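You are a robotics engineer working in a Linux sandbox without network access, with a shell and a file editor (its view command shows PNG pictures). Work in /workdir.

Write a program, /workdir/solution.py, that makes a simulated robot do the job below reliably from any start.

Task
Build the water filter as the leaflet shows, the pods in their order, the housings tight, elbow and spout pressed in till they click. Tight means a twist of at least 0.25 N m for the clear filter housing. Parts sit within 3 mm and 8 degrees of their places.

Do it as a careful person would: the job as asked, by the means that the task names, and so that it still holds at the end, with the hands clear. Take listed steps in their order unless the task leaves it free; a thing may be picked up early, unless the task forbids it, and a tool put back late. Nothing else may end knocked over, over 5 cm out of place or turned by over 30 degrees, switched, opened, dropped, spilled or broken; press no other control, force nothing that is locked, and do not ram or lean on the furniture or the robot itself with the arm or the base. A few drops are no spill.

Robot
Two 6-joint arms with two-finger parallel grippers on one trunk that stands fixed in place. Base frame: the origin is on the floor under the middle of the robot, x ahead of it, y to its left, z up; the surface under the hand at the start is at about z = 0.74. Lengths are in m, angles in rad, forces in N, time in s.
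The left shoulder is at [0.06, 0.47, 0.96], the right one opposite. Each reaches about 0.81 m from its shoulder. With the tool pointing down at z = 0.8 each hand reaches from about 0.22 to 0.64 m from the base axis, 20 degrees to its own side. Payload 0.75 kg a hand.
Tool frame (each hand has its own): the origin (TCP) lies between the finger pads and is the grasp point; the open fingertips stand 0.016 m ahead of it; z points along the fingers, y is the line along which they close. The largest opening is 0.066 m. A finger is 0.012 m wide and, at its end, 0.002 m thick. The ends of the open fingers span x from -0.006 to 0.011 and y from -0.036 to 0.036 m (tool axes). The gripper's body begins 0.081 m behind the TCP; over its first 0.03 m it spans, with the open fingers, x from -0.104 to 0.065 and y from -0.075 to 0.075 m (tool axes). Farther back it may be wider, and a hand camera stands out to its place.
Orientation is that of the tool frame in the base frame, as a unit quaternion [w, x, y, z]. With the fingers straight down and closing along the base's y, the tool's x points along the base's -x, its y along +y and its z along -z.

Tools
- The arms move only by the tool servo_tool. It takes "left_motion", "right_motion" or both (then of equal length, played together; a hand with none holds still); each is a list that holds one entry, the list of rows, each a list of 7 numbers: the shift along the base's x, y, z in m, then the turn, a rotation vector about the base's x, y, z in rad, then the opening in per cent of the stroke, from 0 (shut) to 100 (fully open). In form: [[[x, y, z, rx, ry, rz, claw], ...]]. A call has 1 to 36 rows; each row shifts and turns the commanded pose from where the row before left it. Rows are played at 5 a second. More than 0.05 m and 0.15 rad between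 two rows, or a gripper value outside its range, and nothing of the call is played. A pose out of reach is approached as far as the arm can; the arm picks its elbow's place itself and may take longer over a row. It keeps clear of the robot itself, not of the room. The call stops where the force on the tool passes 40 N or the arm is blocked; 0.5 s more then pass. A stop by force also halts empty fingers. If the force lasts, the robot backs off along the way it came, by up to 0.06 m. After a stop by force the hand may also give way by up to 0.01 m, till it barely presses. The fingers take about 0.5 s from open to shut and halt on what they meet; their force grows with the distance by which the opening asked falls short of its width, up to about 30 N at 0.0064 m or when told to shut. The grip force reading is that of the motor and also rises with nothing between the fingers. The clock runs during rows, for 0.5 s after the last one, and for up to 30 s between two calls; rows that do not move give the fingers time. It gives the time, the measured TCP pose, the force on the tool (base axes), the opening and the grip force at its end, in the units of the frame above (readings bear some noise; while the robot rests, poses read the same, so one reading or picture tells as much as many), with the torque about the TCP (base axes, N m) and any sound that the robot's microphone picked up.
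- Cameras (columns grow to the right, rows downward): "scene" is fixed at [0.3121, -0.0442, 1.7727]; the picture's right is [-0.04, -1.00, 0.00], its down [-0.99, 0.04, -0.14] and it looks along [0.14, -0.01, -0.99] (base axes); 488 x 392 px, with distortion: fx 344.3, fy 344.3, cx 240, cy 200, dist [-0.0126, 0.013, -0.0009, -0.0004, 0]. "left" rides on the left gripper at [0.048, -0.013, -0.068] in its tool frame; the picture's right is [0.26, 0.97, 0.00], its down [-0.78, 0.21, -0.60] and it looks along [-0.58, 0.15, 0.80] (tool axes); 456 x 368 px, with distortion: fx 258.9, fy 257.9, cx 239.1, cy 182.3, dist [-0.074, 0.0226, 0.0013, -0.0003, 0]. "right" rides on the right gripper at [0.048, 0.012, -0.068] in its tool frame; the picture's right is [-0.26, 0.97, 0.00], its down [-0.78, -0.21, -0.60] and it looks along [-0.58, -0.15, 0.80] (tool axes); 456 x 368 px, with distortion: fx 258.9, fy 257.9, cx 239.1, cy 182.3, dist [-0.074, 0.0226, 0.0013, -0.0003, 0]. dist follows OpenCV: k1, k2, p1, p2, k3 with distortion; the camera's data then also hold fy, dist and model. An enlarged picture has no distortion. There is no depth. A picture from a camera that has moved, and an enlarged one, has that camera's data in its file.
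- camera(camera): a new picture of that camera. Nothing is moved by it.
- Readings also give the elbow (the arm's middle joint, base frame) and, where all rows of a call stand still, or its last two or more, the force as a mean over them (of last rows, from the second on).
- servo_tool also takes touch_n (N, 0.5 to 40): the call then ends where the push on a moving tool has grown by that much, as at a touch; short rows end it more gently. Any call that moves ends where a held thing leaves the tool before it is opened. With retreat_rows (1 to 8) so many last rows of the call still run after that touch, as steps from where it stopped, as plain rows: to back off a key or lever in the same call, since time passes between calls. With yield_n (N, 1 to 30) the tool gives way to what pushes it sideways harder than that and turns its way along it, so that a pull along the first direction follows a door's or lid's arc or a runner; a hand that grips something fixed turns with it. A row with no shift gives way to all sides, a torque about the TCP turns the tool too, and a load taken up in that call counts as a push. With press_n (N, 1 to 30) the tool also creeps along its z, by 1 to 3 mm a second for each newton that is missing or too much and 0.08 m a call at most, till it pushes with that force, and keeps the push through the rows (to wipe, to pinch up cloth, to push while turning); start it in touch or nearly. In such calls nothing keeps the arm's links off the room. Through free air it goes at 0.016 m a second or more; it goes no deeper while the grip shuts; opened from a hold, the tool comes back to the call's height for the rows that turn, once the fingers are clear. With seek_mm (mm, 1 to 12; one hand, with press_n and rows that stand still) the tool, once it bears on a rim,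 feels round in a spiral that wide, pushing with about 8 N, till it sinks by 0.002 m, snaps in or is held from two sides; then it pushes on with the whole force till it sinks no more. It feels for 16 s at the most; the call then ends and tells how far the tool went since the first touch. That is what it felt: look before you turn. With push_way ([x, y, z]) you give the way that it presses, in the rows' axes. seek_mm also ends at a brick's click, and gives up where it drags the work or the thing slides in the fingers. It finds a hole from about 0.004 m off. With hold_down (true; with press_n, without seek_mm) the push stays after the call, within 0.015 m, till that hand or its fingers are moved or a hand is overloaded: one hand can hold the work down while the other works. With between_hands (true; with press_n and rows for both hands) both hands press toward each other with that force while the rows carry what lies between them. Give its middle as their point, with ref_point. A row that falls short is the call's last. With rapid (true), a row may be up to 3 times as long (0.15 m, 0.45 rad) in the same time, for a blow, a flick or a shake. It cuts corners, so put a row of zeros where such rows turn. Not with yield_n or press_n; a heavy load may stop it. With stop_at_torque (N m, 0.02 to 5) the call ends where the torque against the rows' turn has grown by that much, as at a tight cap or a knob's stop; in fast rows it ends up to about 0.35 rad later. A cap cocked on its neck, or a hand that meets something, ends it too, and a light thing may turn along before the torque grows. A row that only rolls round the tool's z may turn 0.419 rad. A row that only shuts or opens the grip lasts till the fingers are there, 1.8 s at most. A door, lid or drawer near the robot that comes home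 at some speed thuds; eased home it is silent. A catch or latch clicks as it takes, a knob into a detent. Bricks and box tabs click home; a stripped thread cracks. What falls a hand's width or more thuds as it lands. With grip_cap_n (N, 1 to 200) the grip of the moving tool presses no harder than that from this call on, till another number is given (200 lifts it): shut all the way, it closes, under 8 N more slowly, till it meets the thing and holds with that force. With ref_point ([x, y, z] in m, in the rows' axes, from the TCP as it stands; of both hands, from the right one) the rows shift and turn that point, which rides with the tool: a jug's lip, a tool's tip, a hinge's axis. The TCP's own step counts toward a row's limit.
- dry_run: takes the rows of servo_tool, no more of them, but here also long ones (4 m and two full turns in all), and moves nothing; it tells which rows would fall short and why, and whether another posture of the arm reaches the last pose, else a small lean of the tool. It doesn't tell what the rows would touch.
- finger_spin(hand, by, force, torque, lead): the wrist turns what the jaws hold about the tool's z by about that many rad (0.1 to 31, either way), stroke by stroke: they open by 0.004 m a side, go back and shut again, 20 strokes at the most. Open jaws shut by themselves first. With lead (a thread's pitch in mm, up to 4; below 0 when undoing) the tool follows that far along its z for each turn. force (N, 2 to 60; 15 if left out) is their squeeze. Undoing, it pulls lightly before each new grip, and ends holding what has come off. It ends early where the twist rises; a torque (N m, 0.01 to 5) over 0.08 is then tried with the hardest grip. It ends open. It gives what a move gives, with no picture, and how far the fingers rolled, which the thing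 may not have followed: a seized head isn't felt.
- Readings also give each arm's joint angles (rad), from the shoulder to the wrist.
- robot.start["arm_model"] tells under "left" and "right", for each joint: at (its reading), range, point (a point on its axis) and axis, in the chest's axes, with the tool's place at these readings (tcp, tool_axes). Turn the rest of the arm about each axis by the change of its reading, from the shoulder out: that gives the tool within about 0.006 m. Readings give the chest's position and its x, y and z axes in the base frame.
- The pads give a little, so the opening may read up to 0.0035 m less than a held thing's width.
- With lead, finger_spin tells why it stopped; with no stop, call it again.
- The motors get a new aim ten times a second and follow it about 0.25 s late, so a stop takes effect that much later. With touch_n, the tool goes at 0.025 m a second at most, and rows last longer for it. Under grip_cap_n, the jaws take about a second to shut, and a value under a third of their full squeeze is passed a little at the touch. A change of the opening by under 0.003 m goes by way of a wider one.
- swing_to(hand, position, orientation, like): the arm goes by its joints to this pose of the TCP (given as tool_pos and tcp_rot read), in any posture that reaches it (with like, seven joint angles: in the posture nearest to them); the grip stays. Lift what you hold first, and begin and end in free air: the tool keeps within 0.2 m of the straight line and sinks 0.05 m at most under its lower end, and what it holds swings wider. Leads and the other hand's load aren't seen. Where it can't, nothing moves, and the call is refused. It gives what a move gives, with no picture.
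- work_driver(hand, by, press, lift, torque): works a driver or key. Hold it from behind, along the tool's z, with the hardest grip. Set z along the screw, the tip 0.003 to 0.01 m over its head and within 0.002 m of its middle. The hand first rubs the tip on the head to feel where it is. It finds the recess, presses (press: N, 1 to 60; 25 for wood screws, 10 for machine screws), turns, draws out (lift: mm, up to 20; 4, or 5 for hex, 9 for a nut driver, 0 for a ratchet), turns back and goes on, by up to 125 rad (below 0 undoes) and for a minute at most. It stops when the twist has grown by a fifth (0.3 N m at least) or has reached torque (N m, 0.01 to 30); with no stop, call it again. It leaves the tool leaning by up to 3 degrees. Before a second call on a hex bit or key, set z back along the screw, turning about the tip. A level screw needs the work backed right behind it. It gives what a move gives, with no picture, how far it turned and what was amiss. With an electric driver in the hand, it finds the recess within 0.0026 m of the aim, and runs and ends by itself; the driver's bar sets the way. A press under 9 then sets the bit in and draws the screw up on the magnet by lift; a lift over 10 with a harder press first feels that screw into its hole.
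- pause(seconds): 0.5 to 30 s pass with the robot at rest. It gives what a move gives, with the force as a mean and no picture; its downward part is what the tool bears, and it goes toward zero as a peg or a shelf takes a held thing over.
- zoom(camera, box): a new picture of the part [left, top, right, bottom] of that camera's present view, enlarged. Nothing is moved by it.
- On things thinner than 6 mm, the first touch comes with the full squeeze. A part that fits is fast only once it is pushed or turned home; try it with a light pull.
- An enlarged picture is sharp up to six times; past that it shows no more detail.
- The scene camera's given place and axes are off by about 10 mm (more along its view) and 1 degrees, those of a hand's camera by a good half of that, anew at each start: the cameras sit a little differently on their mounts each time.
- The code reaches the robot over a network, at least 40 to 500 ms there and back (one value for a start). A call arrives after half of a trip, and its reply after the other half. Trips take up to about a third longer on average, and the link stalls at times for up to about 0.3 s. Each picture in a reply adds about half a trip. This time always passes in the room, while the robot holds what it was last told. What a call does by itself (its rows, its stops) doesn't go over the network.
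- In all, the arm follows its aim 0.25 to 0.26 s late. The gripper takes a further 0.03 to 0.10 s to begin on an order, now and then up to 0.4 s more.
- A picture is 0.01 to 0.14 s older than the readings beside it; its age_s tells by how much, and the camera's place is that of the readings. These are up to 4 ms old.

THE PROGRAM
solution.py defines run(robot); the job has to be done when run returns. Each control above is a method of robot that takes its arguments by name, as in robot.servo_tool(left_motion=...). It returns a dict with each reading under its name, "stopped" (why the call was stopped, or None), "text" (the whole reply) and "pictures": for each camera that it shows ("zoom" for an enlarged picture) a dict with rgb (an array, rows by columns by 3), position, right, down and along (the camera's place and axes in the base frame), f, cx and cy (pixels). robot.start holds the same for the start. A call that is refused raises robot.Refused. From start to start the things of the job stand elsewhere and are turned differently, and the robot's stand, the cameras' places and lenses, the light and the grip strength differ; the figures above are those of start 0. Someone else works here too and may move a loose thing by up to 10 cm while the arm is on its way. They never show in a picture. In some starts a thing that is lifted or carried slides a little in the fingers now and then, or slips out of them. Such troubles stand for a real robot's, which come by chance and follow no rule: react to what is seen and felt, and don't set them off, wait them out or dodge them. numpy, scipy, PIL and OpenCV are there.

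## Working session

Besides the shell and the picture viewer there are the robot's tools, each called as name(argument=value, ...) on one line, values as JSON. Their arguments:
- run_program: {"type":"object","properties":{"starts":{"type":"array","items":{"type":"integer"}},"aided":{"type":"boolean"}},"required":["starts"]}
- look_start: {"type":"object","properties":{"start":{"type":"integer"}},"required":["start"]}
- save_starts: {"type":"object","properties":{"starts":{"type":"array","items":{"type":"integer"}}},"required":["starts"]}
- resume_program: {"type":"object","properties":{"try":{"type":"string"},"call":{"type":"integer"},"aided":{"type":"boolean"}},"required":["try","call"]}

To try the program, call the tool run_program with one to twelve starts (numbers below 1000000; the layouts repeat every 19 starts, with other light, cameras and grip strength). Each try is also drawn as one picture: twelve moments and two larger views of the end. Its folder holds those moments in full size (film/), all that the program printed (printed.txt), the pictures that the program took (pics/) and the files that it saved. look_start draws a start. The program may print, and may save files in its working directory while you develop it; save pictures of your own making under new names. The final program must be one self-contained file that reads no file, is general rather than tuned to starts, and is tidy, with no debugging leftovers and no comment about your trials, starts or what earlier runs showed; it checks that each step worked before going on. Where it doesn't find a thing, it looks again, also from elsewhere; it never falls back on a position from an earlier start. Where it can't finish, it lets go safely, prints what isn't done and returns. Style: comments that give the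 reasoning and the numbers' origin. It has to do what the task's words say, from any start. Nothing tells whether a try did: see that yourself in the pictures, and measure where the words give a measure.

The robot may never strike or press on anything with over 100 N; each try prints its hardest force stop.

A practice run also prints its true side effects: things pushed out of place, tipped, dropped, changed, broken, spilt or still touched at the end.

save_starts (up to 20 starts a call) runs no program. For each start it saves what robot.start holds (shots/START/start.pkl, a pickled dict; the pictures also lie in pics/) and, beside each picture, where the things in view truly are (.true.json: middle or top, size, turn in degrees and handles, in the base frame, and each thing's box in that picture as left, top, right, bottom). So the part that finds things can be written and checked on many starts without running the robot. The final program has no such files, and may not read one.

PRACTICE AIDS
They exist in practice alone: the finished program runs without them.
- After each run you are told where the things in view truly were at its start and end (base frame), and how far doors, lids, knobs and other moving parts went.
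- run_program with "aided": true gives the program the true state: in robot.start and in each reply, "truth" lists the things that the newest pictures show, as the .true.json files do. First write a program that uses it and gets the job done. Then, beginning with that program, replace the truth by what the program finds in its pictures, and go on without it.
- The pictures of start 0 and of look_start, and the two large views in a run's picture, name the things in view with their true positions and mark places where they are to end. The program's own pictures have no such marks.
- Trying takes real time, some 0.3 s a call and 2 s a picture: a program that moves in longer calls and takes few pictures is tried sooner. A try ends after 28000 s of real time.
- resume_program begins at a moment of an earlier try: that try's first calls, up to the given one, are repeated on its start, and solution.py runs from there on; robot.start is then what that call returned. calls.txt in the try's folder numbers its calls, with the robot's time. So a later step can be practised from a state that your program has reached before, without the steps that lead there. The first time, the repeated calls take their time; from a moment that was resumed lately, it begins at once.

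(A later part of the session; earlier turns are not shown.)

```bash
cd /workdir && cat parts/45_cameras.py parts/50_world.py
```

```text
# ---------------------------------------------------------------- cameras

class Camera:
    """The scene camera, or with an arm the one on its gripper."""

    def __init__(self, robot, name, arm=None):
        self.robot, self.name, self.arm = robot, name, arm
        self.whole = robot.start["pictures"][name]
        self.white = whitest([self.whole])
        self.mount = inv(arm.links(arm.q)[2]) @ told_pose(self.whole) if arm else told_pose(self.whole)

    def pose(self):
        return self.arm.tool() @ self.mount if self.arm else self.mount

    def snap(self):
        return self.robot.camera(camera=self.name)["pictures"][self.name]

    def enlarge(self, points, tiles=1):
        """Enlarged pictures, tiles by tiles of them, that together show the points."""
        whole, p = self.whole, apply(inv(self.pose()), points)
        pixels = whole["f"] * p[:, :2] / np.maximum(p[:, 2:], 0.01) + [whole["cx"], whole["cy"]]
        frame = np.array(np.shape(whole["rgb"])[1::-1])
        low = np.clip(pixels.min(0), 0, frame * 5 / 6)      # past six times there is no more detail
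        high = np.clip(pixels.max(0), low + frame / 6, frame)
        size = (high - low + 6 * (tiles - 1)) / tiles
        corners = low + (size - 6) * grid(range(tiles), range(tiles))
        return [self.robot.zoom(camera=self.name, box=[int(v) for v in (*corner, *(corner + size))])["pictures"]["zoom"]
                for corner in corners]

    def calibrate(self, shots, landmarks, others):
        """Finds the errors of the arm's readings from pictures of known things.

        shots holds (joint readings, picture, what blocked the view). The errors are a
        shift of the arm's base, an offset of each joint and the camera's seat on the gripper.
        """
        arm, told = self.arm, self.mount
        self.white = whitest([picture for _, picture, _ in shots])
        views = [View([picture], None, self.white, blockers) for _, picture, blockers in shots]
        readings = np.array([q for q, _, _ in shots])
        likely = np.array([15, 15, 20, 25, 6, 6, 40, 40, 40, 5, 5, 5, 7, 7, 7]) * 1e-3

        def poses(errors):
            arm.base_error, arm.joint_error, seat = np.split(errors * likely, [3, 9])
            self.mount = told @ nudged(np.eye(4), seat)
            return arm.tool(readings) @ self.mount

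        def misfit(errors):
            return np.r_[errors, (weights @ step_between(seen, poses(errors))[..., None]).ravel()]
        errors = np.zeros(15)
        for shifts, turns in ((0.01, 0.045), (0.003, 0.01), (0.002, 0.005)):
            freedoms, weights = [], []
            for view, T in zip(views, poses(errors)):
                view.T = T
                freedoms.append(Freedom(view, shifts, turns))
                if turns > 0.005:
                    fit(freedoms[-1:], landmarks, [view], others)
            if turns <= 0.005:
                fit(freedoms + [flat(thing, 2 * MM, 0.005) for thing in landmarks[1:]], landmarks, views, others, roam=False)
            for freedom in freedoms:
                # Play in the joints leaves about 0.5 mm and 1.5 mrad that no offset explains.
                doubt = np.linalg.inv(freedom.knowledge) * np.outer(freedom.spread, freedom.spread)
                weights.append(np.linalg.inv(np.linalg.cholesky(doubt + np.diag(np.repeat([0.5e-3, 1.5e-3], 3) ** 2))))
            seen, weights = np.array([view.T for view in views]), np.array(weights)
            solution = least_squares(misfit, errors, loss="soft_l1", f_scale=2)
            errors = solution.x
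        return np.median(np.abs(solution.fun[15:]))
# ---------------------------------------------------------------- what is where

class Part(Thing):
    def __init__(self, kind, T, holder=None):
        super().__init__(kind, T)
        self.holder = holder    # the rack, bar or plate that it sits in, if any
        self.done = False

    @property
    def anchor(self):
        return apply(self.T, self.shape.anchor)

    @property
    def tilt(self):
        return angle_between(self.T[:3, 2], Z)


def sweep(shape, view, families, keep=12):
    """The best few poses of each family (one orientation, many places) with their scores, best first."""
    found = []
    for poses in families:
        outline = Outline(Thing(shape, pose(poses[0, :3, :3], poses[:, :3, 3].mean(0))), view, most=70)
        scores = outline.coarse(inv(view.T) @ poses, 4) / (len(outline.edges) + 6)
        for _ in range(keep):
            best = scores.argmax()
            found.append((scores[best], poses[best].copy()))
            scores[np.abs(poses[:, 0, 3] - poses[best, 0, 3]) + np.abs(poses[:, 1, 3] - poses[best, 1, 3]) < 0.03] = 0
    return sorted(found, key=lambda pair: -pair[0])


class World:
    """All that is on the table, as last seen."""

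    def __init__(self, robot, arms):
        self.arms, self.camera = arms, Camera(robot, "scene")
        self.eyes = {arm: Camera(robot, arm.side, arm) for arm in arms}
        self.fixtures, self.parts, self.missing, self.seen = [], [], [], {}
        self.plate = self.board = self.last_view = None

    def things(self, *but):
        return [thing for thing in self.fixtures + self.parts if thing not in but]

    def blockers(self, camera):
        """What of the robot may be in a camera's way: of its own arm, only the fingers."""
        return [body for arm in self.arms for body in arm.bodies()[:2 if arm is camera.arm else None]]

    def view(self, camera, points=None, tiles=1):
        pictures = [camera.snap()] if points is None else camera.enlarge(points, tiles)
        return View(pictures, camera.pose(), camera.white, self.blockers(camera))

    def area(self, spacing):
        """Spots all over the board and the strip of table round it."""
        return apply(self.board.T, grid(np.arange(-0.216, 0.34, spacing), np.arange(-0.396, 0.4, spacing), [0]))

    def locate(self, shape, view, spots, swing):
        """Finds a level thing that faces the robot to within 0.4 rad."""
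        families = (shift(spots) @ turn(Z, yaw) for yaw in np.arange(-0.4, 0.41, swing))
        tried = [Thing(shape, T) for _, T in sweep(shape, view, families, 4)]
        tried = [thing for thing in tried if all(norm(thing.T[:3, 3] - other.T[:3, 3]) > 0.03
                                                 for other in self.fixtures if other.shape in (RACK, BAR))][:8]
        shares = [fit([flat(thing, 4 * MM, swing / 2)], [thing], [view])[0] for thing in tried]
        if max(shares, default=0) < 0.3:
            raise Setback(f"the {shape.name} is not to be seen")
        return tried[int(np.argmax(shares))]

    def take_stock(self):
        """The first look: the plate fixes the frame, and all else is found round it."""
        reach = grid(np.arange(0.25, 0.8, 0.008), np.arange(-0.45, 0.45, 0.008), [PLATE_TOP])
        view = self.view(self.camera)
        plate = self.plate = self.locate(PLATE, view, reach, 0.05)
        board = self.board = self.locate(BOARD, view, reach + (BOARD_TOP - PLATE_TOP) * Z, 0.03)
        view = self.view(self.camera, self.area(0.03), 2)
        # The camera is not quite where it says; the level plate and board, of known size, tell where.
        fit([Freedom(view, 0.012, 0.018), flat(plate, 3 * MM, 0.01), flat(board, 3 * MM, 0.01)],
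            [plate, board], [view], roam=False)
        self.camera.mount, self.camera.white = view.T, whitest(view.pictures)
        behind = apply(plate.T, grid(np.arange(0.07, 0.35, 0.005), np.arange(-0.2, 0.2, 0.005), [-0.04]))
        self.fixtures = [plate, board, Thing(TABLE, board.T), Thing(CLUTTER, board.T),
                         self.locate(LEAFLET, view, behind, 0.025)]
        self.parts = []
        for shape, contents in HOLDERS:
            solids = shape.solids + [solid.moved(T) for kind, T in contents for solid in kind.solids]
            holder = Thing(shape, self.locate(Shape(shape.name, solids), view, self.area(0.006), 0.1).T)
            self.fixtures.append(holder)
            self.parts += [Part(kind, holder.T @ T, holder) for kind, T in contents]
        self.missing = [*PODS, *[CAP] * 3, *CARTRIDGES[::-1], *[HOUSING] * 3]

    def landmarks(self):
        return [thing for thing in self.things() if thing.shape in (PLATE, BOARD, RING, RACK, BAR)]

    def carry_along(self, holder, before, but=()):
        """Moves the parts in a holder as the holder has moved."""
        for part in self.parts:
            if part.holder is holder and part not in but:
                part.T = holder.T @ inv(before) @ part.T

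    def survey(self):
        """Checks from above that all is still where it was, and searches for what is not."""
        view = self.view(self.camera, self.area(0.03), 2)
        for thing in self.things():
            if thing.shape in (PLATE, RACK, BAR):
                before = thing.T
                if thing is self.plate:     # a hand's camera leaves it with that arm's small errors
                    thing.T = swivel(shift((PLATE_TOP - before[2, 3]) * Z) @ before, before[:3, 3], arc(before[:3, 2], Z))
                if not self.still_there(thing, view, flat(thing, 2 * MM, 0.015)):
                    fit([flat(thing, 0.04, 0.15)], [thing], [view], self.things())
                self.carry_along(thing, before)
        for part in [part for part in self.parts if not part.done]:
            if not self.still_there(part, view, flat(part, 2 * MM, 0.06)):
                self.lose(part)
        if self.missing:
            views = [view] + [self.view(eye, self.area(0.03), 2) for eye in self.eyes.values()]
            for side_view in views[1:]:
                fit([Freedom(side_view, 2 * MM, 0.005)], self.landmarks(), [side_view], self.things())
            # What has fallen or been moved shows as new edges, so those are searched first.
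            for hints in [view.news(self.last_view), view] if self.last_view else [view]:
                for kind in dict.fromkeys(self.missing):
                    self.search(kind, views, hints)
        if not self.missing:
            self.last_view = view

    def still_there(self, thing, view, freedom):
        share = fit([freedom], [thing], [view], self.things())[0]
        return share > 0.7 * self.seen.setdefault(thing, share)

    def lose(self, part):
        self.parts.remove(part)
        self.missing.append(part.shape)

    def ground(self, spots):
        """The height of the fixtures at each spot."""
        levels = np.arange(TABLE_TOP, PLATE_TOP + 0.02, 2 * MM)
        points = (spots[:, None] * (1 - Z) + (levels[:, None] - MM) * Z).reshape(-1, 3)
        solid = (gaps(points, self.fixtures) < 0).reshape(len(spots), -1)
        return np.where(solid, levels, TABLE_TOP).max(1)

    def search(self, kind, views, hints):
        """Looks everywhere for the missing parts of a kind: standing, lying or propped on something."""
        spots = self.area(0.006)
        spots[:, 2] = self.ground(spots)
        spots = spots[gaps(spots + 0.012 * Z, self.things()) > 3 * MM]
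        yaws = np.linspace(0, 2 * np.pi, 24 if kind.length > 0.04 else 8, endpoint=False)
        turns = [turn(Z, yaw) @ turn(X, tilt) for tilt in (*kind.rests, 30 * DEG, 52 * DEG)
                 for yaw in (yaws if abs(np.sin(tilt)) > 0.01 else [0])]
        wanted, tried, found = self.missing.count(kind), [], []
        ranked = sweep(kind, hints, (shift(spots) @ resting(kind, R) for R in turns), 2 + wanted)
        for score, T in ranked:
            part = Part(kind, T)
            alike = [other for other in tried if norm(part.middle - other.middle) < 0.02]
            if score < 0.6 * ranked[0][0] or len(tried) >= 12 * wanted or len(alike) > 3:
                continue
            if any(T[:3, 2] @ other.T[:3, 2] > 0.9 for other in alike) or self.sunk(part) > 9 * MM:
                continue
            tried.append(Part(kind, T))
            found.append((self.weigh(part, views), part))
        for share, part in sorted(found, key=lambda pair: -pair[0]):
            apart = all(norm(part.middle - other.middle) > 0.02 for other in self.parts)
            if kind in self.missing and share > 0.42 and apart and self.sunk(part) < 5 * MM:
                if kind.two_ended and part.T[:3, 2] @ (Z + 0.2 * X) < 0:
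                    part.T = swivel(part.T, part.middle, np.pi * part.T[:3, 0])
                self.missing.remove(kind)
                self.parts.append(part)

    def sunk(self, part):
        """How deep the part would stick in other things."""
        return -gaps(apply(part.T, part.shape.surface), self.things(part)).min()

    def weigh(self, part, views):
        """Refines a guess at a loose part and tells how credible it is."""
        things = self.things()
        if fit([Freedom(part, (3 * MM, 3 * MM, MM), 0.15, shift(part.anchor))], [part], views[:1], things)[0] < 0.3:
            return 0
        share = fit([Freedom(part, (2 * MM, 2 * MM, 6 * MM), 0.15, shift(part.anchor))], [part], views, things)[0]
        outcomes = [(share - 0.2 * (not self.propped(part)), part.T)]
        ups = turn(X, part.shape.rests)[:, 2, :3]
        if not part.shape.pointed:
            ups = ups @ turn(Z, np.arctan2(part.T[2, 0], part.T[2, 1]))[:3, :3]
        tip = min((arc(part.T[:3, :3] @ up, Z) for up in ups), key=norm)
        if norm(tip) < 0.3:     # it may well lie flat
            part.T = swivel(part.T, part.anchor, tip)
            part.T = shift((self.ground(part.middle[None])[0] - apply(part.T, part.shape.surface)[:, 2].min()) * Z) @ part.T
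            outcomes.append((fit([flat(part, 2 * MM, 0.05)], [part], views, things)[0] + 0.05, part.T))
        share, part.T = max(outcomes, key=lambda pair: pair[0])
        return share

    def propped(self, part):
        """Whether it touches something well above its lowest point."""
        surface = apply(part.T, part.shape.surface)
        return gaps(surface[surface[:, 2] > surface[:, 2].min() + 7 * MM], self.things(part)).min(initial=1) < 4 * MM


def resting(kind, R):
    """The pose with orientation R whose middle is over the origin and whose lowest point is level with it."""
    return shift(-apply(R, kind.middle) * (1 - Z) - apply(R, kind.surface)[:, 2].min() * Z) @ R
```

```bash
cd /workdir && cat parts/60_planning.py parts/70_hand.py; cat build.py tmp/lib.py exp/draw.py tmp/t6.py
```

```text
# ---------------------------------------------------------------- planning
# Postures are kept off the joints' ends, off a straight elbow and off a straight wrist,
# where the arm follows its orders badly.
EASY_LOW = np.array([-2.0, -1.2, 0.47, -2.85, 0.25, -2.85])
EASY_HIGH = np.array([2.0, 1.15, 2.8, 2.85, 2.08, 2.85])
PAD = 3 * MM * X     # the fingertips' middle is this far off the tool's axis


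class Grasps:
    """Ways to hold a part, as tool poses in its frame. Runs of `alike` differ only by a turn about its axis."""

    def __init__(self, kind, poses, widths, costs):
        self.poses, self.widths, self.costs = poses, widths, costs
        self.alike = 1 if kind.pointed else 36
        self.openings = np.minimum(widths + 0.018, STROKE)
        # How far back the hand must be for its fingertips to clear the part by 2 cm.
        x, _, z = np.moveaxis(apply(inv(poses), kind.surface[::3]), -1, 0)
        self.backs = np.maximum(0.036 - np.where(np.abs(x) < 0.025, z, 0).min(1), 0.04)


@cache
def all_grasps(kind):
    pitches = np.r_[-150:-60:10, -60:70:7.5, 70:190:10] * DEG
    poses, widths, costs = [], [], []
    for rank, grip in enumerate(kind.grips):
        pitch, bearing = grid(pitches, np.array(grip.bearings) * DEG).T
        poses.append(shift(MM * (grip.height * Z + grip.aside * X)) @ leaning(bearing, pitch)
                     @ shift(-PAD - grip.ahead * MM * Z))
        widths += [grip.width * MM] * len(pitch)
        costs += [1.5 * rank] * len(pitch)
    return Grasps(kind, np.concatenate(poses), np.array(widths), np.array(costs))


def present_grasps(kind, hold, width):
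    """The one grasp that a hand has, with all the turns about the part's axis that change nothing."""
    turns = turn(Z, np.arange(1 if kind.pointed else 36) * 10 * DEG)
    return Grasps(kind, turns @ inv(hold), np.full(len(turns), width), np.zeros(len(turns)))


def finger_points(openings):
    return np.concatenate([finger.surface + side * np.reshape(openings, (-1, 1, 1)) / 2 * Y
                           for finger, side in zip(FINGERS, (1, -1))], 1)


def arm_points(arm, q, openings):
    """For each posture, points on the fingers, the palm and the underside of the forearm."""
    elbow, wrist, tool = arm.links(q + arm.joint_error)
    forearm = np.linspace(wrist, elbow, 12, axis=1)[:, :8, None] + 0.035 * unit(spokes(1, 1)[::2] - Z)
    return arm.base_error + np.concatenate(
        [apply(tool, finger_points(openings)), apply(tool, PALM.surface), forearm.reshape(len(q), -1, 3)], 1)


class Site:
    """A pose at which an arm is to take up or set down a part, with the cost of each grasp there.

    The open hand comes and goes along its fingers; the loaded one straight up or down, by rise.
    """

    def __init__(self, arm, part, rise, grasps, obstacles, extra=0.0):
        self.arm, self.part, self.rise, self.grasps, self.obstacles = arm, part, rise, grasps, obstacles
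        self.cost, self.checked = np.full(len(grasps.poses), np.inf), np.zeros(len(grasps.poses), bool)
        index = np.flatnonzero(grasps.poses[:, :3, 2] @ part.T[2, :3] < -np.cos(70 * DEG))
        tools = self.stops(index)
        q = arm.joints(tools)
        easy = np.all((q > EASY_LOW) & (q < EASY_HIGH) & (np.abs(q - q[0]) < 1), (0, 2))
        index, q, tool = index[easy], q[:, easy], tools[0, easy]
        self.cost[index] = (
            extra + grasps.costs[index]
            + ((np.arccos(np.minimum(-tool[:, 2, 2], 1)) - 28 * DEG) / (28 * DEG)) ** 2
            + 3 * np.clip(tool[:, 2, 0] + 0.3, 0, 1)     # the camera sees best from below the fingers
            + 2 * np.abs(tool[:, 2, 1])                  # fingers side by side disturb a part least
            + 10 * np.clip(0.95 - q[..., 2].min(0), 0, 1) ** 2 + 10 * np.clip(0.6 - q[..., 4].min(0), 0, 1) ** 2
            + 0.15 * (q[0, :, 3] ** 2 + q[0, :, 5] ** 2))

    def stops(self, index):
        """The tool's poses: at the part, drawn back, and lifted."""
        at = self.part.T @ self.grasps.poses[index]
        return np.stack([at, at @ shift(-np.multiply.outer(self.grasps.backs[index], Z)), shift(self.rise * Z) @ at])

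    def check(self, index):
        """Adds to these grasps' costs for each thing that the arm comes near."""
        at, back, lifted = self.stops(index)
        q = self.arm.joints(np.concatenate([at, (at + back) / 2, back, (at + lifted) / 2, lifted]))
        points = arm_points(self.arm, q, np.tile(self.grasps.openings[index], 5)).reshape(5, len(index), -1, 3)
        # The fingertips may all but touch; the farther back, the more room is asked.
        margin = np.minimum(0.06 * (0.016 - apply(inv(at[0]), points[0, 0])[:, 2]), 6 * MM) - 0.3 * MM
        for cloud, things in ((points, self.obstacles), (points[:3], [self.part])):
            for _, near, distance in nearby(cloud.reshape(-1, 3), things, 0.018):
                room = np.full(len(index), 1.0)
                np.minimum.at(room, near // len(margin) % len(index), distance - margin[near % len(margin)])
                self.cost[index] += np.where(room > 0, 2.5 * np.exp(-np.abs(room) / (4 * MM)), np.inf)
        shut = apply(at, finger_points(self.grasps.widths[index] + 2 * MM))
        self.cost[index[gaps(shut.reshape(-1, 3), [self.part]).reshape(len(index), -1).min(1) < 0]] = np.inf
        self.checked[index] = True


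Move = namedtuple("Move", "cost sites choices")
NO_MOVE = Move(np.inf, (), ())


def best_move(sites, limit=np.inf, rigid=False):
    """The cheapest grasp that serves at all the sites; unless rigid, a round part may end turned any way.

    Looking for collisions is the dear part, so it is done only for the grasps that are in the lead.
    """
    alike = 1 if rigid else sites[0].grasps.alike
    while True:
        tables = [site.cost.reshape(-1, alike) for site in sites]
        total = sum(table.min(1) for table in tables)
        row = total.argmin()
        if total[row] >= limit:
            return NO_MOVE
        choices = [row * alike + table[row].argmin() for table in tables]
        if all(site.checked[k] for site, k in zip(sites, choices)):
            return Move(total[row], sites, choices)
        for site, table, k in zip(sites, tables, choices):
            if not site.checked[k]:
                open_ = np.flatnonzero(~site.checked & np.isfinite(site.cost + np.repeat(total, alike)))
                promise = site.cost[open_] + total[open_ // alike] - table.min(1)[open_ // alike]
                site.check(open_[np.argsort(promise)[:24]])
                break


def best_of(options):
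    """The best move over several lists of sites."""
    best = NO_MOVE
    for sites in options:
        best = min(best, best_move(sites, best.cost), key=lambda move: move.cost)
    return best


def raised(arm, q, height):
    """The posture with the tool lifted to that height, and drawn in as far as the arm's reach demands."""
    T = arm.tool(q)
    T[2, 3] = max(T[2, 3], height)
    for posture in arm.joints(shift(np.outer(np.arange(0, 0.12, 0.01), unit((arm.shoulder - T[:3, 3]) * (1 - Z)))) @ T):
        if np.all((posture > EASY_LOW - 0.1) & (posture < EASY_HIGH + 0.06) & (np.abs(posture - q) < 1.5)):
            return posture
    return q - (T[2, 3] - arm.tool(q)[2, 3]) / norm(T[:2, 3] - arm.shoulder[:2]) * np.eye(6)[1]


def route(arm, q, obstacles, load):
    """Stops on a way to q that clears the obstacles: up, across and down, no higher than need be."""
    ways, ends = [], arm.tool(np.array([arm.goal, q]))[:, :3, 3]
    for height in (0, 0.86, 0.9, 0.94, 0.98, 1.02, 1.07):
        stops = [raised(arm, arm.goal, height), raised(arm, q, height), q]
        stops = [stop for stop, other in zip(stops, (arm.goal, q)) if norm(stop - other) > 0.02] + [q]
        path = np.vstack([np.linspace(a, b, int(norm(b - a) / 0.045) + 2) for a, b in zip([arm.goal, *stops], stops)])
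        tools = arm.tool(path)
        points = np.concatenate([arm_points(arm, path, max(arm.opening, arm.width)), apply(tools, load)], 1)
        room = gaps(points.reshape(-1, 3), obstacles, 0.025).reshape(len(path), -1).min(1)
        # On the way 25 mm are wanted; near its ends, no more than can be had there.
        wanted = np.minimum((room[[0, -1], None] + 0.25 * norm(tools[:, :3, 3] - ends[:, None])).min(0), 0.025)
        ways.append((np.max(wanted - room), room.min() - min(room[0], room[-1], 3 * MM), stops))
        if ways[-1][0] < 4 * MM:
            break
    _, worst, stops = min(ways, key=lambda way: way[0])
    if worst < -2 * MM:
        raise Setback("no free way")
    return stops
# ---------------------------------------------------------------- what one hand can do
# For the calibration: bearing from the shoulder (degrees outward), reach, height,
# the spot along the plate that is looked at, and the roll. They spread all six joints.
OUTLOOKS = ((-10, 0.47, 0.98, 0.09, -25), (-30, 0.33, 1.03, 0.06, 25), (-45, 0.48, 1.03, 0.04, 50),
            (-65, 0.5, 0.99, 0.0, 15), (-55, 0.36, 0.99, 0.06, -30), (-38, 0.54, 0.98, 0.09, -40),
            (-22, 0.54, 0.98, 0.11, -55), (-28, 0.52, 0.97, 0.06, 0), (-10, 0.52, 1.0, 0.09, 15))
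HOVER = 7 * MM


class Hand:
    def __init__(self, world, arm):
        self.world, self.arm, self.eye = world, arm, world.eyes[arm]
        self.other = next(eye for eye in world.eyes.values() if eye is not self.eye)
        self.part = self.hold = None    # what it holds, and that thing's pose in the tool's frame

    def obstacles(self, *but):
        return self.world.things(self.part, *but) + self.other.arm.bodies()

    def travel(self, q):
        load = apply(self.hold, self.part.shape.surface) if self.part else np.zeros((0, 3))
        self.arm.play(self.arm.tour(route(self.arm, q, self.obstacles(), load)))

    def park(self):
        """Stands out of the scene camera's way, with the plate in view between the open fingers."""
        arm, plate = self.arm, self.world.plate
        place = np.array([0.34, 0.5 * arm.sign - 0.04, 1.0])
        x, y, _ = (plate.T[:3, 3] if plate else 0.55 * X) - place
        q = arm.joints(shift(place) @ leaning(np.arctan2(y, x), 42 * DEG))
        arm.opening = STROKE
        if plate and norm(q - arm.goal) > 0.1:
            self.travel(q)
        if arm.adrift:
            arm.swing(q)
        arm.trim = np.zeros(6)

    def calibrate(self):
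        arm, world, shots = self.arm, self.world, []
        for bearing, reach, height, aside, roll in OUTLOOKS:
            place = arm.shoulder * (1 - Z) + apply(turn(Z, bearing * DEG * arm.sign), reach * X) + height * Z
            x, y, z = apply(world.plate.T, aside * arm.sign * Y) - place
            tilt = np.arctan2(np.hypot(x, y), -z) - 14 * DEG
            arm.play(arm.tour(arm.follow([shift(place) @ leaning(np.arctan2(y, x), tilt, roll * DEG * arm.sign)])))
            shots.append((arm.q, self.eye.snap(), world.blockers(self.eye)))
        if self.eye.calibrate(shots, world.landmarks(), world.things()) > 2:
            raise Setback(f"the {arm.side} arm's pictures disagree")

    # -- looking

    def views(self, *points):
        """This hand's view, and if points are given the other hand's enlarged view of them."""
        views = [self.world.view(self.eye)]
        if points:
            views.append(self.world.view(self.other, np.vstack([p + 0.04 * grid(*[(-1, 1)] * 3) for p in points])))
        return views

    def study(self, views, *freedoms, plate=False):
        """Fits the free things, and if asked the plate, to the views; gives the first one's share."""
        world, things = self.world, [freedom.subject for freedom in freedoms]
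        before, more = world.plate.T, [Freedom(view, MM, 0.004) for view in views[1:]]
        if plate:
            more.insert(0, Freedom(world.plate, 2 * MM, (0.004, 0.004, 0.012)))
        shares = fit(more + list(freedoms), things + [world.plate] * plate, views, world.things())
        world.carry_along(world.plate, before, things)
        return shares[0]

    def slippage(self, scale=1):
        """How the held part may have moved: along the pads, and about the line between them."""
        tool = self.arm.tool()
        self.part.T = tool @ self.hold
        return Freedom(self.part, scale * np.array([2, 0.8, 2]) * MM, scale * np.array([0.02, 0.06, 0.03]),
                       tool @ shift(PAD + 0.01 * Z))

    def study_load(self, views, *freedoms, plate=False):
        if self.study(views, self.slippage(), *freedoms, plate=plate) < 0.5:
            if self.study(views, self.slippage(4)) < 0.33:
                raise Setback(f"the {self.part.shape.name} is not as it was taken")
        self.hold = inv(self.arm.tool()) @ self.part.T

    # -- taking up and letting go

    def reach_for(self, part, site, choice):
        """Brings the open fingers round the part, correcting by the hand's camera."""
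        arm = self.arm
        arm.opening, site.part = site.grasps.openings[choice], part
        self.travel(arm.follow([site.stops(choice)[1]])[0])
        lies_flat = np.abs(np.abs(part.shape.rests) - part.tilt).min() < 0.01 or part.holder
        expected = part.T
        for _ in range(3):
            back = site.stops(choice)[1]
            arm.settle(back, back[:3, 2], 1.3 * MM, 3)
            spot, part.T = site.stops(choice)[0][:3, 3], expected
            freedom = Freedom(part, 3 * MM, (0.015, 0.015, 0.08) if lies_flat else 0.1, shift(part.anchor))
            if self.study(self.views(), freedom) < 0.38:
                part.T = expected
                raise Setback(f"the {part.shape.name} is not where it was")
            if norm(site.stops(choice)[0][:3, 3] - spot) < 2.2 * MM:
                break
        self.advance(site.stops(choice)[0])

    def advance(self, T, speed=0.07):
        """Slides to T, and makes up for what the arm stays short."""
        arm = self.arm
        way = unit((T - arm.tool(arm.goal))[:3, 3])
        arm.slide(T, speed)
        short = (T - arm.tool())[:3, 3] @ way
        if short > 1.3 * MM:
            arm.slide(shift(min(short, 4 * MM) * way) @ T)

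    def grasp(self, part, width):
        arm = self.arm
        arm.grip(0)
        if not -4.5 * MM < arm.width - width < 2.5 * MM:     # the pads give, so the opening reads less
            raise Setback(f"the fingers did not get the {part.shape.name}")
        self.part, self.hold = part, inv(arm.tool()) @ part.T

    def pick(self, part, site, choice):
        self.reach_for(part, site, choice)
        self.grasp(part, site.grasps.widths[choice])
        part.holder = None
        self.arm.slide(shift(site.rise * Z) @ self.arm.tool(self.arm.goal))
        self.study_load(self.views())

    def release(self, holder=None):
        """Takes any push off the part, opens and draws back; then looks where it has come to rest."""
        arm, part = self.arm, self.part
        grasp = present_grasps(part.shape, self.hold, arm.width)
        tool = arm.tool()
        part.T, part.holder = tool @ self.hold, holder
        if norm((arm.tool(arm.goal) - tool)[:3, 3]) > 3 * MM:
            arm.slide(tool)
        arm.grip(grasp.openings[0])
        self.part = None
        arm.slide(arm.tool(arm.goal) @ shift(-grasp.backs[0] * Z), 0.08)
        if holder is self.world.plate:
            return self.study(self.views(part.anchor), Freedom(part, 2.5 * MM, 0.06, shift(part.anchor)), plate=True)
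        return self.study(self.views(), Freedom(part, 4 * MM, 0.08, shift(part.anchor)))

    def upright_at(self, T):
        """The tool pose that has the held part at T, up to a turn about the axis of a round one."""
        if not self.part.shape.pointed:
            now = self.arm.tool(self.arm.goal) @ self.hold
            T = pose(rot(arc(now[:3, 2], T[:3, 2])) @ now[:3, :3], T[:3, 3])
        return T @ inv(self.hold)

    def set_down(self, site, choice):
        self.travel(self.arm.follow([site.stops(choice)[2]])[0])
        at = site.stops(choice)[0]
        self.arm.settle(shift(0.012 * Z) @ at, within=2 * MM, tries=2)
        self.advance(shift(-MM * Z) @ at, 0.03)
        self.release()

    # -- putting into place

    def insert(self, seat, site, choice):
        """Lowers the held part onto its seat, still holding it."""
        arm, part = self.arm, self.part
        self.travel(arm.follow([site.stops(choice)[2]])[0])
        for _ in range(4):
            self.line_up(seat)
            depth = min(seat.depth - seat.drop, 9 * MM)
            self.advance(self.upright_at(shift(-depth * Z) @ seat.mouth(part.T)), 0.035)
            if self.entered(seat, depth):
                break
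            arm.slide(shift(0.018 * Z) @ arm.tool(arm.goal))
        else:
            raise Setback(f"the {part.shape.name} does not go in")
        if seat.depth - seat.drop > depth:
            self.advance(self.upright_at(shift(seat.drop * Z) @ seat.foot(part.T)), 0.05)

    def line_up(self, seat):
        """Holds the part just over the mouth, by what both hands' cameras see of the two."""
        arm, part = self.arm, self.part
        for attempt in range(5):
            freedoms = [seat.lean()] if seat.tube else []
            self.study_load(self.views(seat.mouth()[:3, 3], seat.foot()[:3, 3], (arm.tool() @ self.hold)[:3, 3]),
                            *freedoms, plate=True)
            miss = (part.T - seat.mouth())[:3, 3]
            if attempt and norm(miss[:2]) < (0.9 + 0.25 * attempt) * MM and part.tilt < 3 * DEG and miss[2] > MM:
                return
            arm.settle(self.upright_at(shift(HOVER * Z) @ seat.mouth(part.T)), tries=4)

    def entered(self, seat, depth):
        """Whether the part has passed the mouth; if it sits on the rim, it is first stirred a little."""
        arm, part = self.arm, self.part

        def inside():
            return (seat.mouth() - arm.tool() @ self.hold)[2, 3] > depth - 4 * MM
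        if not inside():
            centre = arm.tool(arm.goal)
            arm.play(arm.follow([*(shift(2.5 * MM * spokes(1, 0.5)) @ centre), centre]))
        self.study_load(self.views(seat.mouth()[:3, 3]), plate=True)
        return inside() and part.tilt < 9 * DEG and norm((part.T - seat.mouth())[:2, 3]) < 6 * MM

    def twist(self, angle, about, step=0.12, **options):
        """Turns the tool about the upright line through a point, step radians a row."""
        start = self.arm.tool(self.arm.goal)
        rows = int(abs(angle) / step) + 2
        self.arm.play(self.arm.follow(swivel(start, about, np.outer(np.arange(1, rows + 1) / rows, angle * Z))), **options)
import sys,glob
src='\n\n'.join(open(f).read().rstrip('\n')+'\n' for f in sorted(glob.glob('/workdir/parts/*.py')))
open('/workdir/tmp/sol.py','w').write(src)
for f in sys.argv[1:]:src+='\n\n'+open(f).read()
compile(src,'solution.py','exec')
open('/workdir/solution.py','w').write(src)
import sys,pickle,glob,time,os
os.chdir('/workdir');sys.path.insert(0,'tmp')
exec(compile(open('tmp/sol.py').read(),'tmp/sol.py','exec'));exec(open('exp/draw.py').read())
from mont import mont
np.set_printoptions(precision=1,suppress=True,linewidth=170)
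def draw(view, things, others=(), scale=1.0, about=None, size=None, text=''):
    lo,hi=view.low,view.high
    if about is not None:
        c=apply(inv(view.T),about);u=c[:2]/c[2]*view.f;w=view.f*size/2/c[2];lo,hi=u-w,u+w;scale=scale/(2*w)
    W,H=((hi-lo)*scale+.01).astype(int);g=(np.stack(np.meshgrid(np.arange(W),np.arange(H)),-1)/scale+lo)/view.f
    im=np.zeros((H,W,3),np.uint8)
    for p in view.pictures:
        k1,k2,p1,p2,_=p.get('dist',np.zeros(5));x,y=g[...,0],g[...,1];r=x*x+y*y;k=1+k1*r+k2*r*r
        m=np.stack([(x*k+2*p1*x*y+p2*(r+2*x*x))*p['f']+p['cx']-.5,(y*k+p1*(r+2*y*y)+2*p2*x*y)*p.get('fy',p['f'])+p['cy']-.5],-1).astype(np.float32)
        cv2.remap(np.ascontiguousarray(np.asarray(p['rgb'],np.uint8)[...,::-1]),m,None,cv2.INTER_LINEAR,im,cv2.BORDER_TRANSPARENT)
    im=np.clip(im*(235/max(np.quantile(im[::4,::4],.98),80)),0,255).astype(np.uint8)
    for t in things:
        o=Outline(t,view,[*things,*others],300)
        if not len(o.edges):continue
        for u,w in zip((o.project()[0]-lo)*scale,o.match()[0]):
            cv2.circle(im,(int(u[0]*8),int(u[1]*8)),7,(0,255,0) if w>.5 else (0,255,255) if w>.25 else (255,0,255),-1,cv2.LINE_AA,3)
    if view.T[2,1]>0 and view.T[2,3]<1.5:im=im[::-1,::-1].copy()
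    cv2.putText(im,text,(3,13),0,.45,(0,0,0),3);cv2.putText(im,text,(3,13),0,.45,(255,255,0),1)
    return im
exec(open('/workdir/tmp/lib.py').read())
def load(st):
    o=pickle.load(open(glob.glob(f'runs/0[12][09]_start{st}/out.pkl')[-1],'rb'))
    class R:
        start=o['start'];k=-1
        def camera(camera):return {'pictures':{'scene':o['full'][0]}}
        def zoom(**k):R.k+=1;return {'pictures':{'zoom':o['tiles'][R.k%4][0]}}
    A=[Arm(R,h) for h in('left','right')];W=World(R,A);cams=W.eyes
    for a,p in zip(A,o['park']):a.q=p[1];cams[a].enlarge=lambda *x,p=p:[p[2]]
    t0=time.time();W.take_stock();t1=time.time()
    for a,p in zip(A,o['park']):
        S=[]
        for h,q,pic,_ in o['cal']:
            if h==a.side:a.q=q;S.append((q,pic,W.blockers(cams[a])))
        r=cams[a].calibrate(S,W.landmarks(),W.things());a.q=p[1];print('  ',a.side,'%.2f'%r,a.base_error*1e3,a.joint_error*1e3,cams[a].mount[:3,3]*1e3)
    t2=time.time();W.survey();W.time=time.time()-t2;print('  ',t1-t0,t2-t1)
    G=shift(np.round((o['C']-[.548,-.03,0])/.05)*.05*[1,1,0]+[.54807,-.0301,.7817])
    truth=list({(t['name'],*t['centre']):t for L in [x[-1] for x in o['tiles']+o['cal']] for t in L}.values())
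    return o,W,cams,G@inv(W.plate.T),truth
if __name__=='__main__':
  ims=[]
  for st in map(int,sys.argv[1:]):
    o,W,cams,M,truth=load(st);E=[];odd=[]
    for p in W.parts:
        L=[x for x in truth if all(w in x['name'] for w in p.shape.name.split())];m=apply(M,p.middle)
        if not L:continue
        x=min(L,key=lambda x:norm(m-x['centre']));e=(m-x['centre'])*1e3
        if norm(e)<3.5 and abs(p.tilt/DEG-x['tilt'])<5 and W.seen.get(p,1)>.5:E.append(e)
        elif p.shape is not HOUSING or norm(e)<50:odd.append((p.shape.name,e.round().tolist(),round(p.tilt/DEG),x['tilt']))
    t0=time.time();W.survey()
    print(st,'%.1fs %.1fs'%(W.time,time.time()-t0),'missing',[k.name for k in W.missing],'rms',np.sqrt(np.mean(np.square(E),0)),odd,[(t.shape.name,round(float(s),2)) for t,s in W.seen.items() if s<.55])
    ims.append(draw(W.last_view,W.things(),scale=640,about=W.plate.T[:3,3]-.04*X,size=.76,text=str(st)))
  mont(ims,'tmp/a.png',3)
```

View /workdir/start0/pics/000_scene.png

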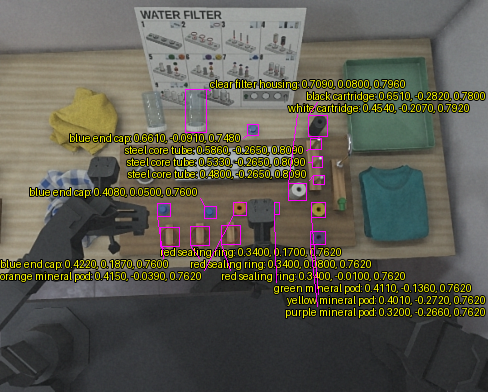

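```bash
cd /workdir && cat tmp/mock.py tmp/mont.py; python build.py; time python tmp/t6.py 0 2 3 12
```

```text
"""kinematics-only stand-in for the robot: catches my own slips before a real try"""
import sys,os,runpy,pickle,numpy as np
os.makedirs('/workdir/tmp/mock',exist_ok=True);os.chdir('/workdir/tmp/mock')
S=runpy.run_path('/workdir/solution.py');globals().update({k:S[k] for k in('Arm','Rotation','nudged','pose')})
class R:
    class Refused(Exception):pass
    def __init__(s):
        s.start=pickle.load(open('/workdir/shots/0/start.pkl','rb'));s.A={h:Arm(s,h) for h in('left','right')};s.w={h:.066 for h in s.A};s.n=0
    def rep(s):
        r=dict(s.start,stopped=None,text='');s.n+=1
        for h,a in s.A.items():
            q=a.q+[0,.02,.008,0,0,0];T=a.links(q)[2];r[h+'_joint angles']=np.insert(q*a.mirror,2,0);r[h+'_tool_pos']=T[:3,3];r[h+'_tcp_rot']=np.roll(Rotation.from_matrix(T[:3,:3]).as_quat(),1);r[h+'_grip_width']=s.w[h]
        return r
    def servo_tool(s,**k):
        for h,a in s.A.items():
            for row in k.get(h+'_motion',[[]])[0]:
                q=a.follow([nudged(a.tool(),row[:6])],a.q)[0]
                if abs(q[4])<.1 or q[2]<.3:print('WARN',s.n,h,q,file=sys.stderr)
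                a.q=q;s.w[h]=max(row[6]*.00066,.02)
        return s.rep()
    def swing_to(s,hand,like,**k):s.A[hand].q=np.delete(like,2)*s.A[hand].mirror;return s.rep()
    def pause(s,**k):return s.rep()
    def camera(s,camera):return {'pictures':s.start['pictures'],'truth':[]}
    def zoom(s,camera,box):return {'pictures':{'zoom':s.start['pictures'][camera]},'truth':[]}
r=R();S['run'](r);print('mock ok',r.n,'calls',file=sys.stderr)
import sys,cv2,numpy as np
def mont(files,out,cols=3,scale=1):
    ims=[cv2.imread(f) if isinstance(f,str) else f for f in files]
    ims=[cv2.resize(i,None,fx=scale,fy=scale,interpolation=cv2.INTER_CUBIC if scale>1 else cv2.INTER_AREA) for i in ims]
    h=max(i.shape[0] for i in ims);w=max(i.shape[1] for i in ims)
    rows=(len(ims)+cols-1)//cols
    M=np.zeros((h*rows,w*cols,3),np.uint8)
    for k,i in enumerate(ims):
        M[k//cols*h:k//cols*h+i.shape[0],k%cols*w:k%cols*w+i.shape[1]]=i
    cv2.imwrite(out,M)
if __name__=='__main__':
    mont(sys.argv[4:],sys.argv[1],int(sys.argv[2]),float(sys.argv[3]))
   left 0.35 [14.4 -7.6  2. ] [ 1.4  4.3  2.  -2.  10.7 15.8] [ 49.3 -17.2 -71.1]
   right 0.70 [ 10.2 -11.2  -0.8] [  9.6   3.   -3.1  -8.  -30.    4.4] [ 50.5  12.9 -64.2]
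   2.9040842056274414 5.2486443519592285
0 14.2s 0.5s missing [] rms [0.5 0.9 0.4] [] []
   left 0.57 [  6.8 -10.4   2.2] [-6.3  2.8  8.9  9.5 33.6 66.8] [ 56.3 -20.2 -80.3]
   right 0.65 [ -2.6 -12.9  -2.6] [-2.4  0.8 -3.7 10.9  7.3 -5.8] [ 45.3  12.  -72.6]
   3.4335520267486572 6.746254205703735
2 11.9s 0.5s missing [] rms [0.8 1.2 0.3] [] [('spout', 0.53)]
   left 0.41 [-1.8  1.6 -0.2] [ 7.3  1.2  1.  -5.6 25.4 -9.1] [ 50.6 -18.2 -72. ]
   right 0.56 [-5.3 -5.3 -0.3] [  1.4   2.7  -3.1  36.8 -33.1   5.4] [ 48.2  12.3 -69.5]
   2.6328299045562744 4.882326364517212
3 10.0s 0.4s missing [] rms [1.  1.  0.3] [] []
   left 0.53 [ -5.3 -25.3   0.1] [  5.5   2.   -6.1 -31.5  -2.7  45.1] [ 49.6 -17.5 -65.2]
   right 0.85 [ -0.1 -32.6  -1.7] [ 3.4  4.2 -6.7  0.4 21.4 68.7] [ 46.1  10.7 -66.6]
   2.2847237586975098 4.455253601074219
12 11.0s 0.6s missing [] rms [1.2 1.4 0.3] [('orange pod', [-2.0, -2.0, -4.0], 31, 36)] []
real	1m23.280s
user	1m58.379s
sys	0m1.788s
```

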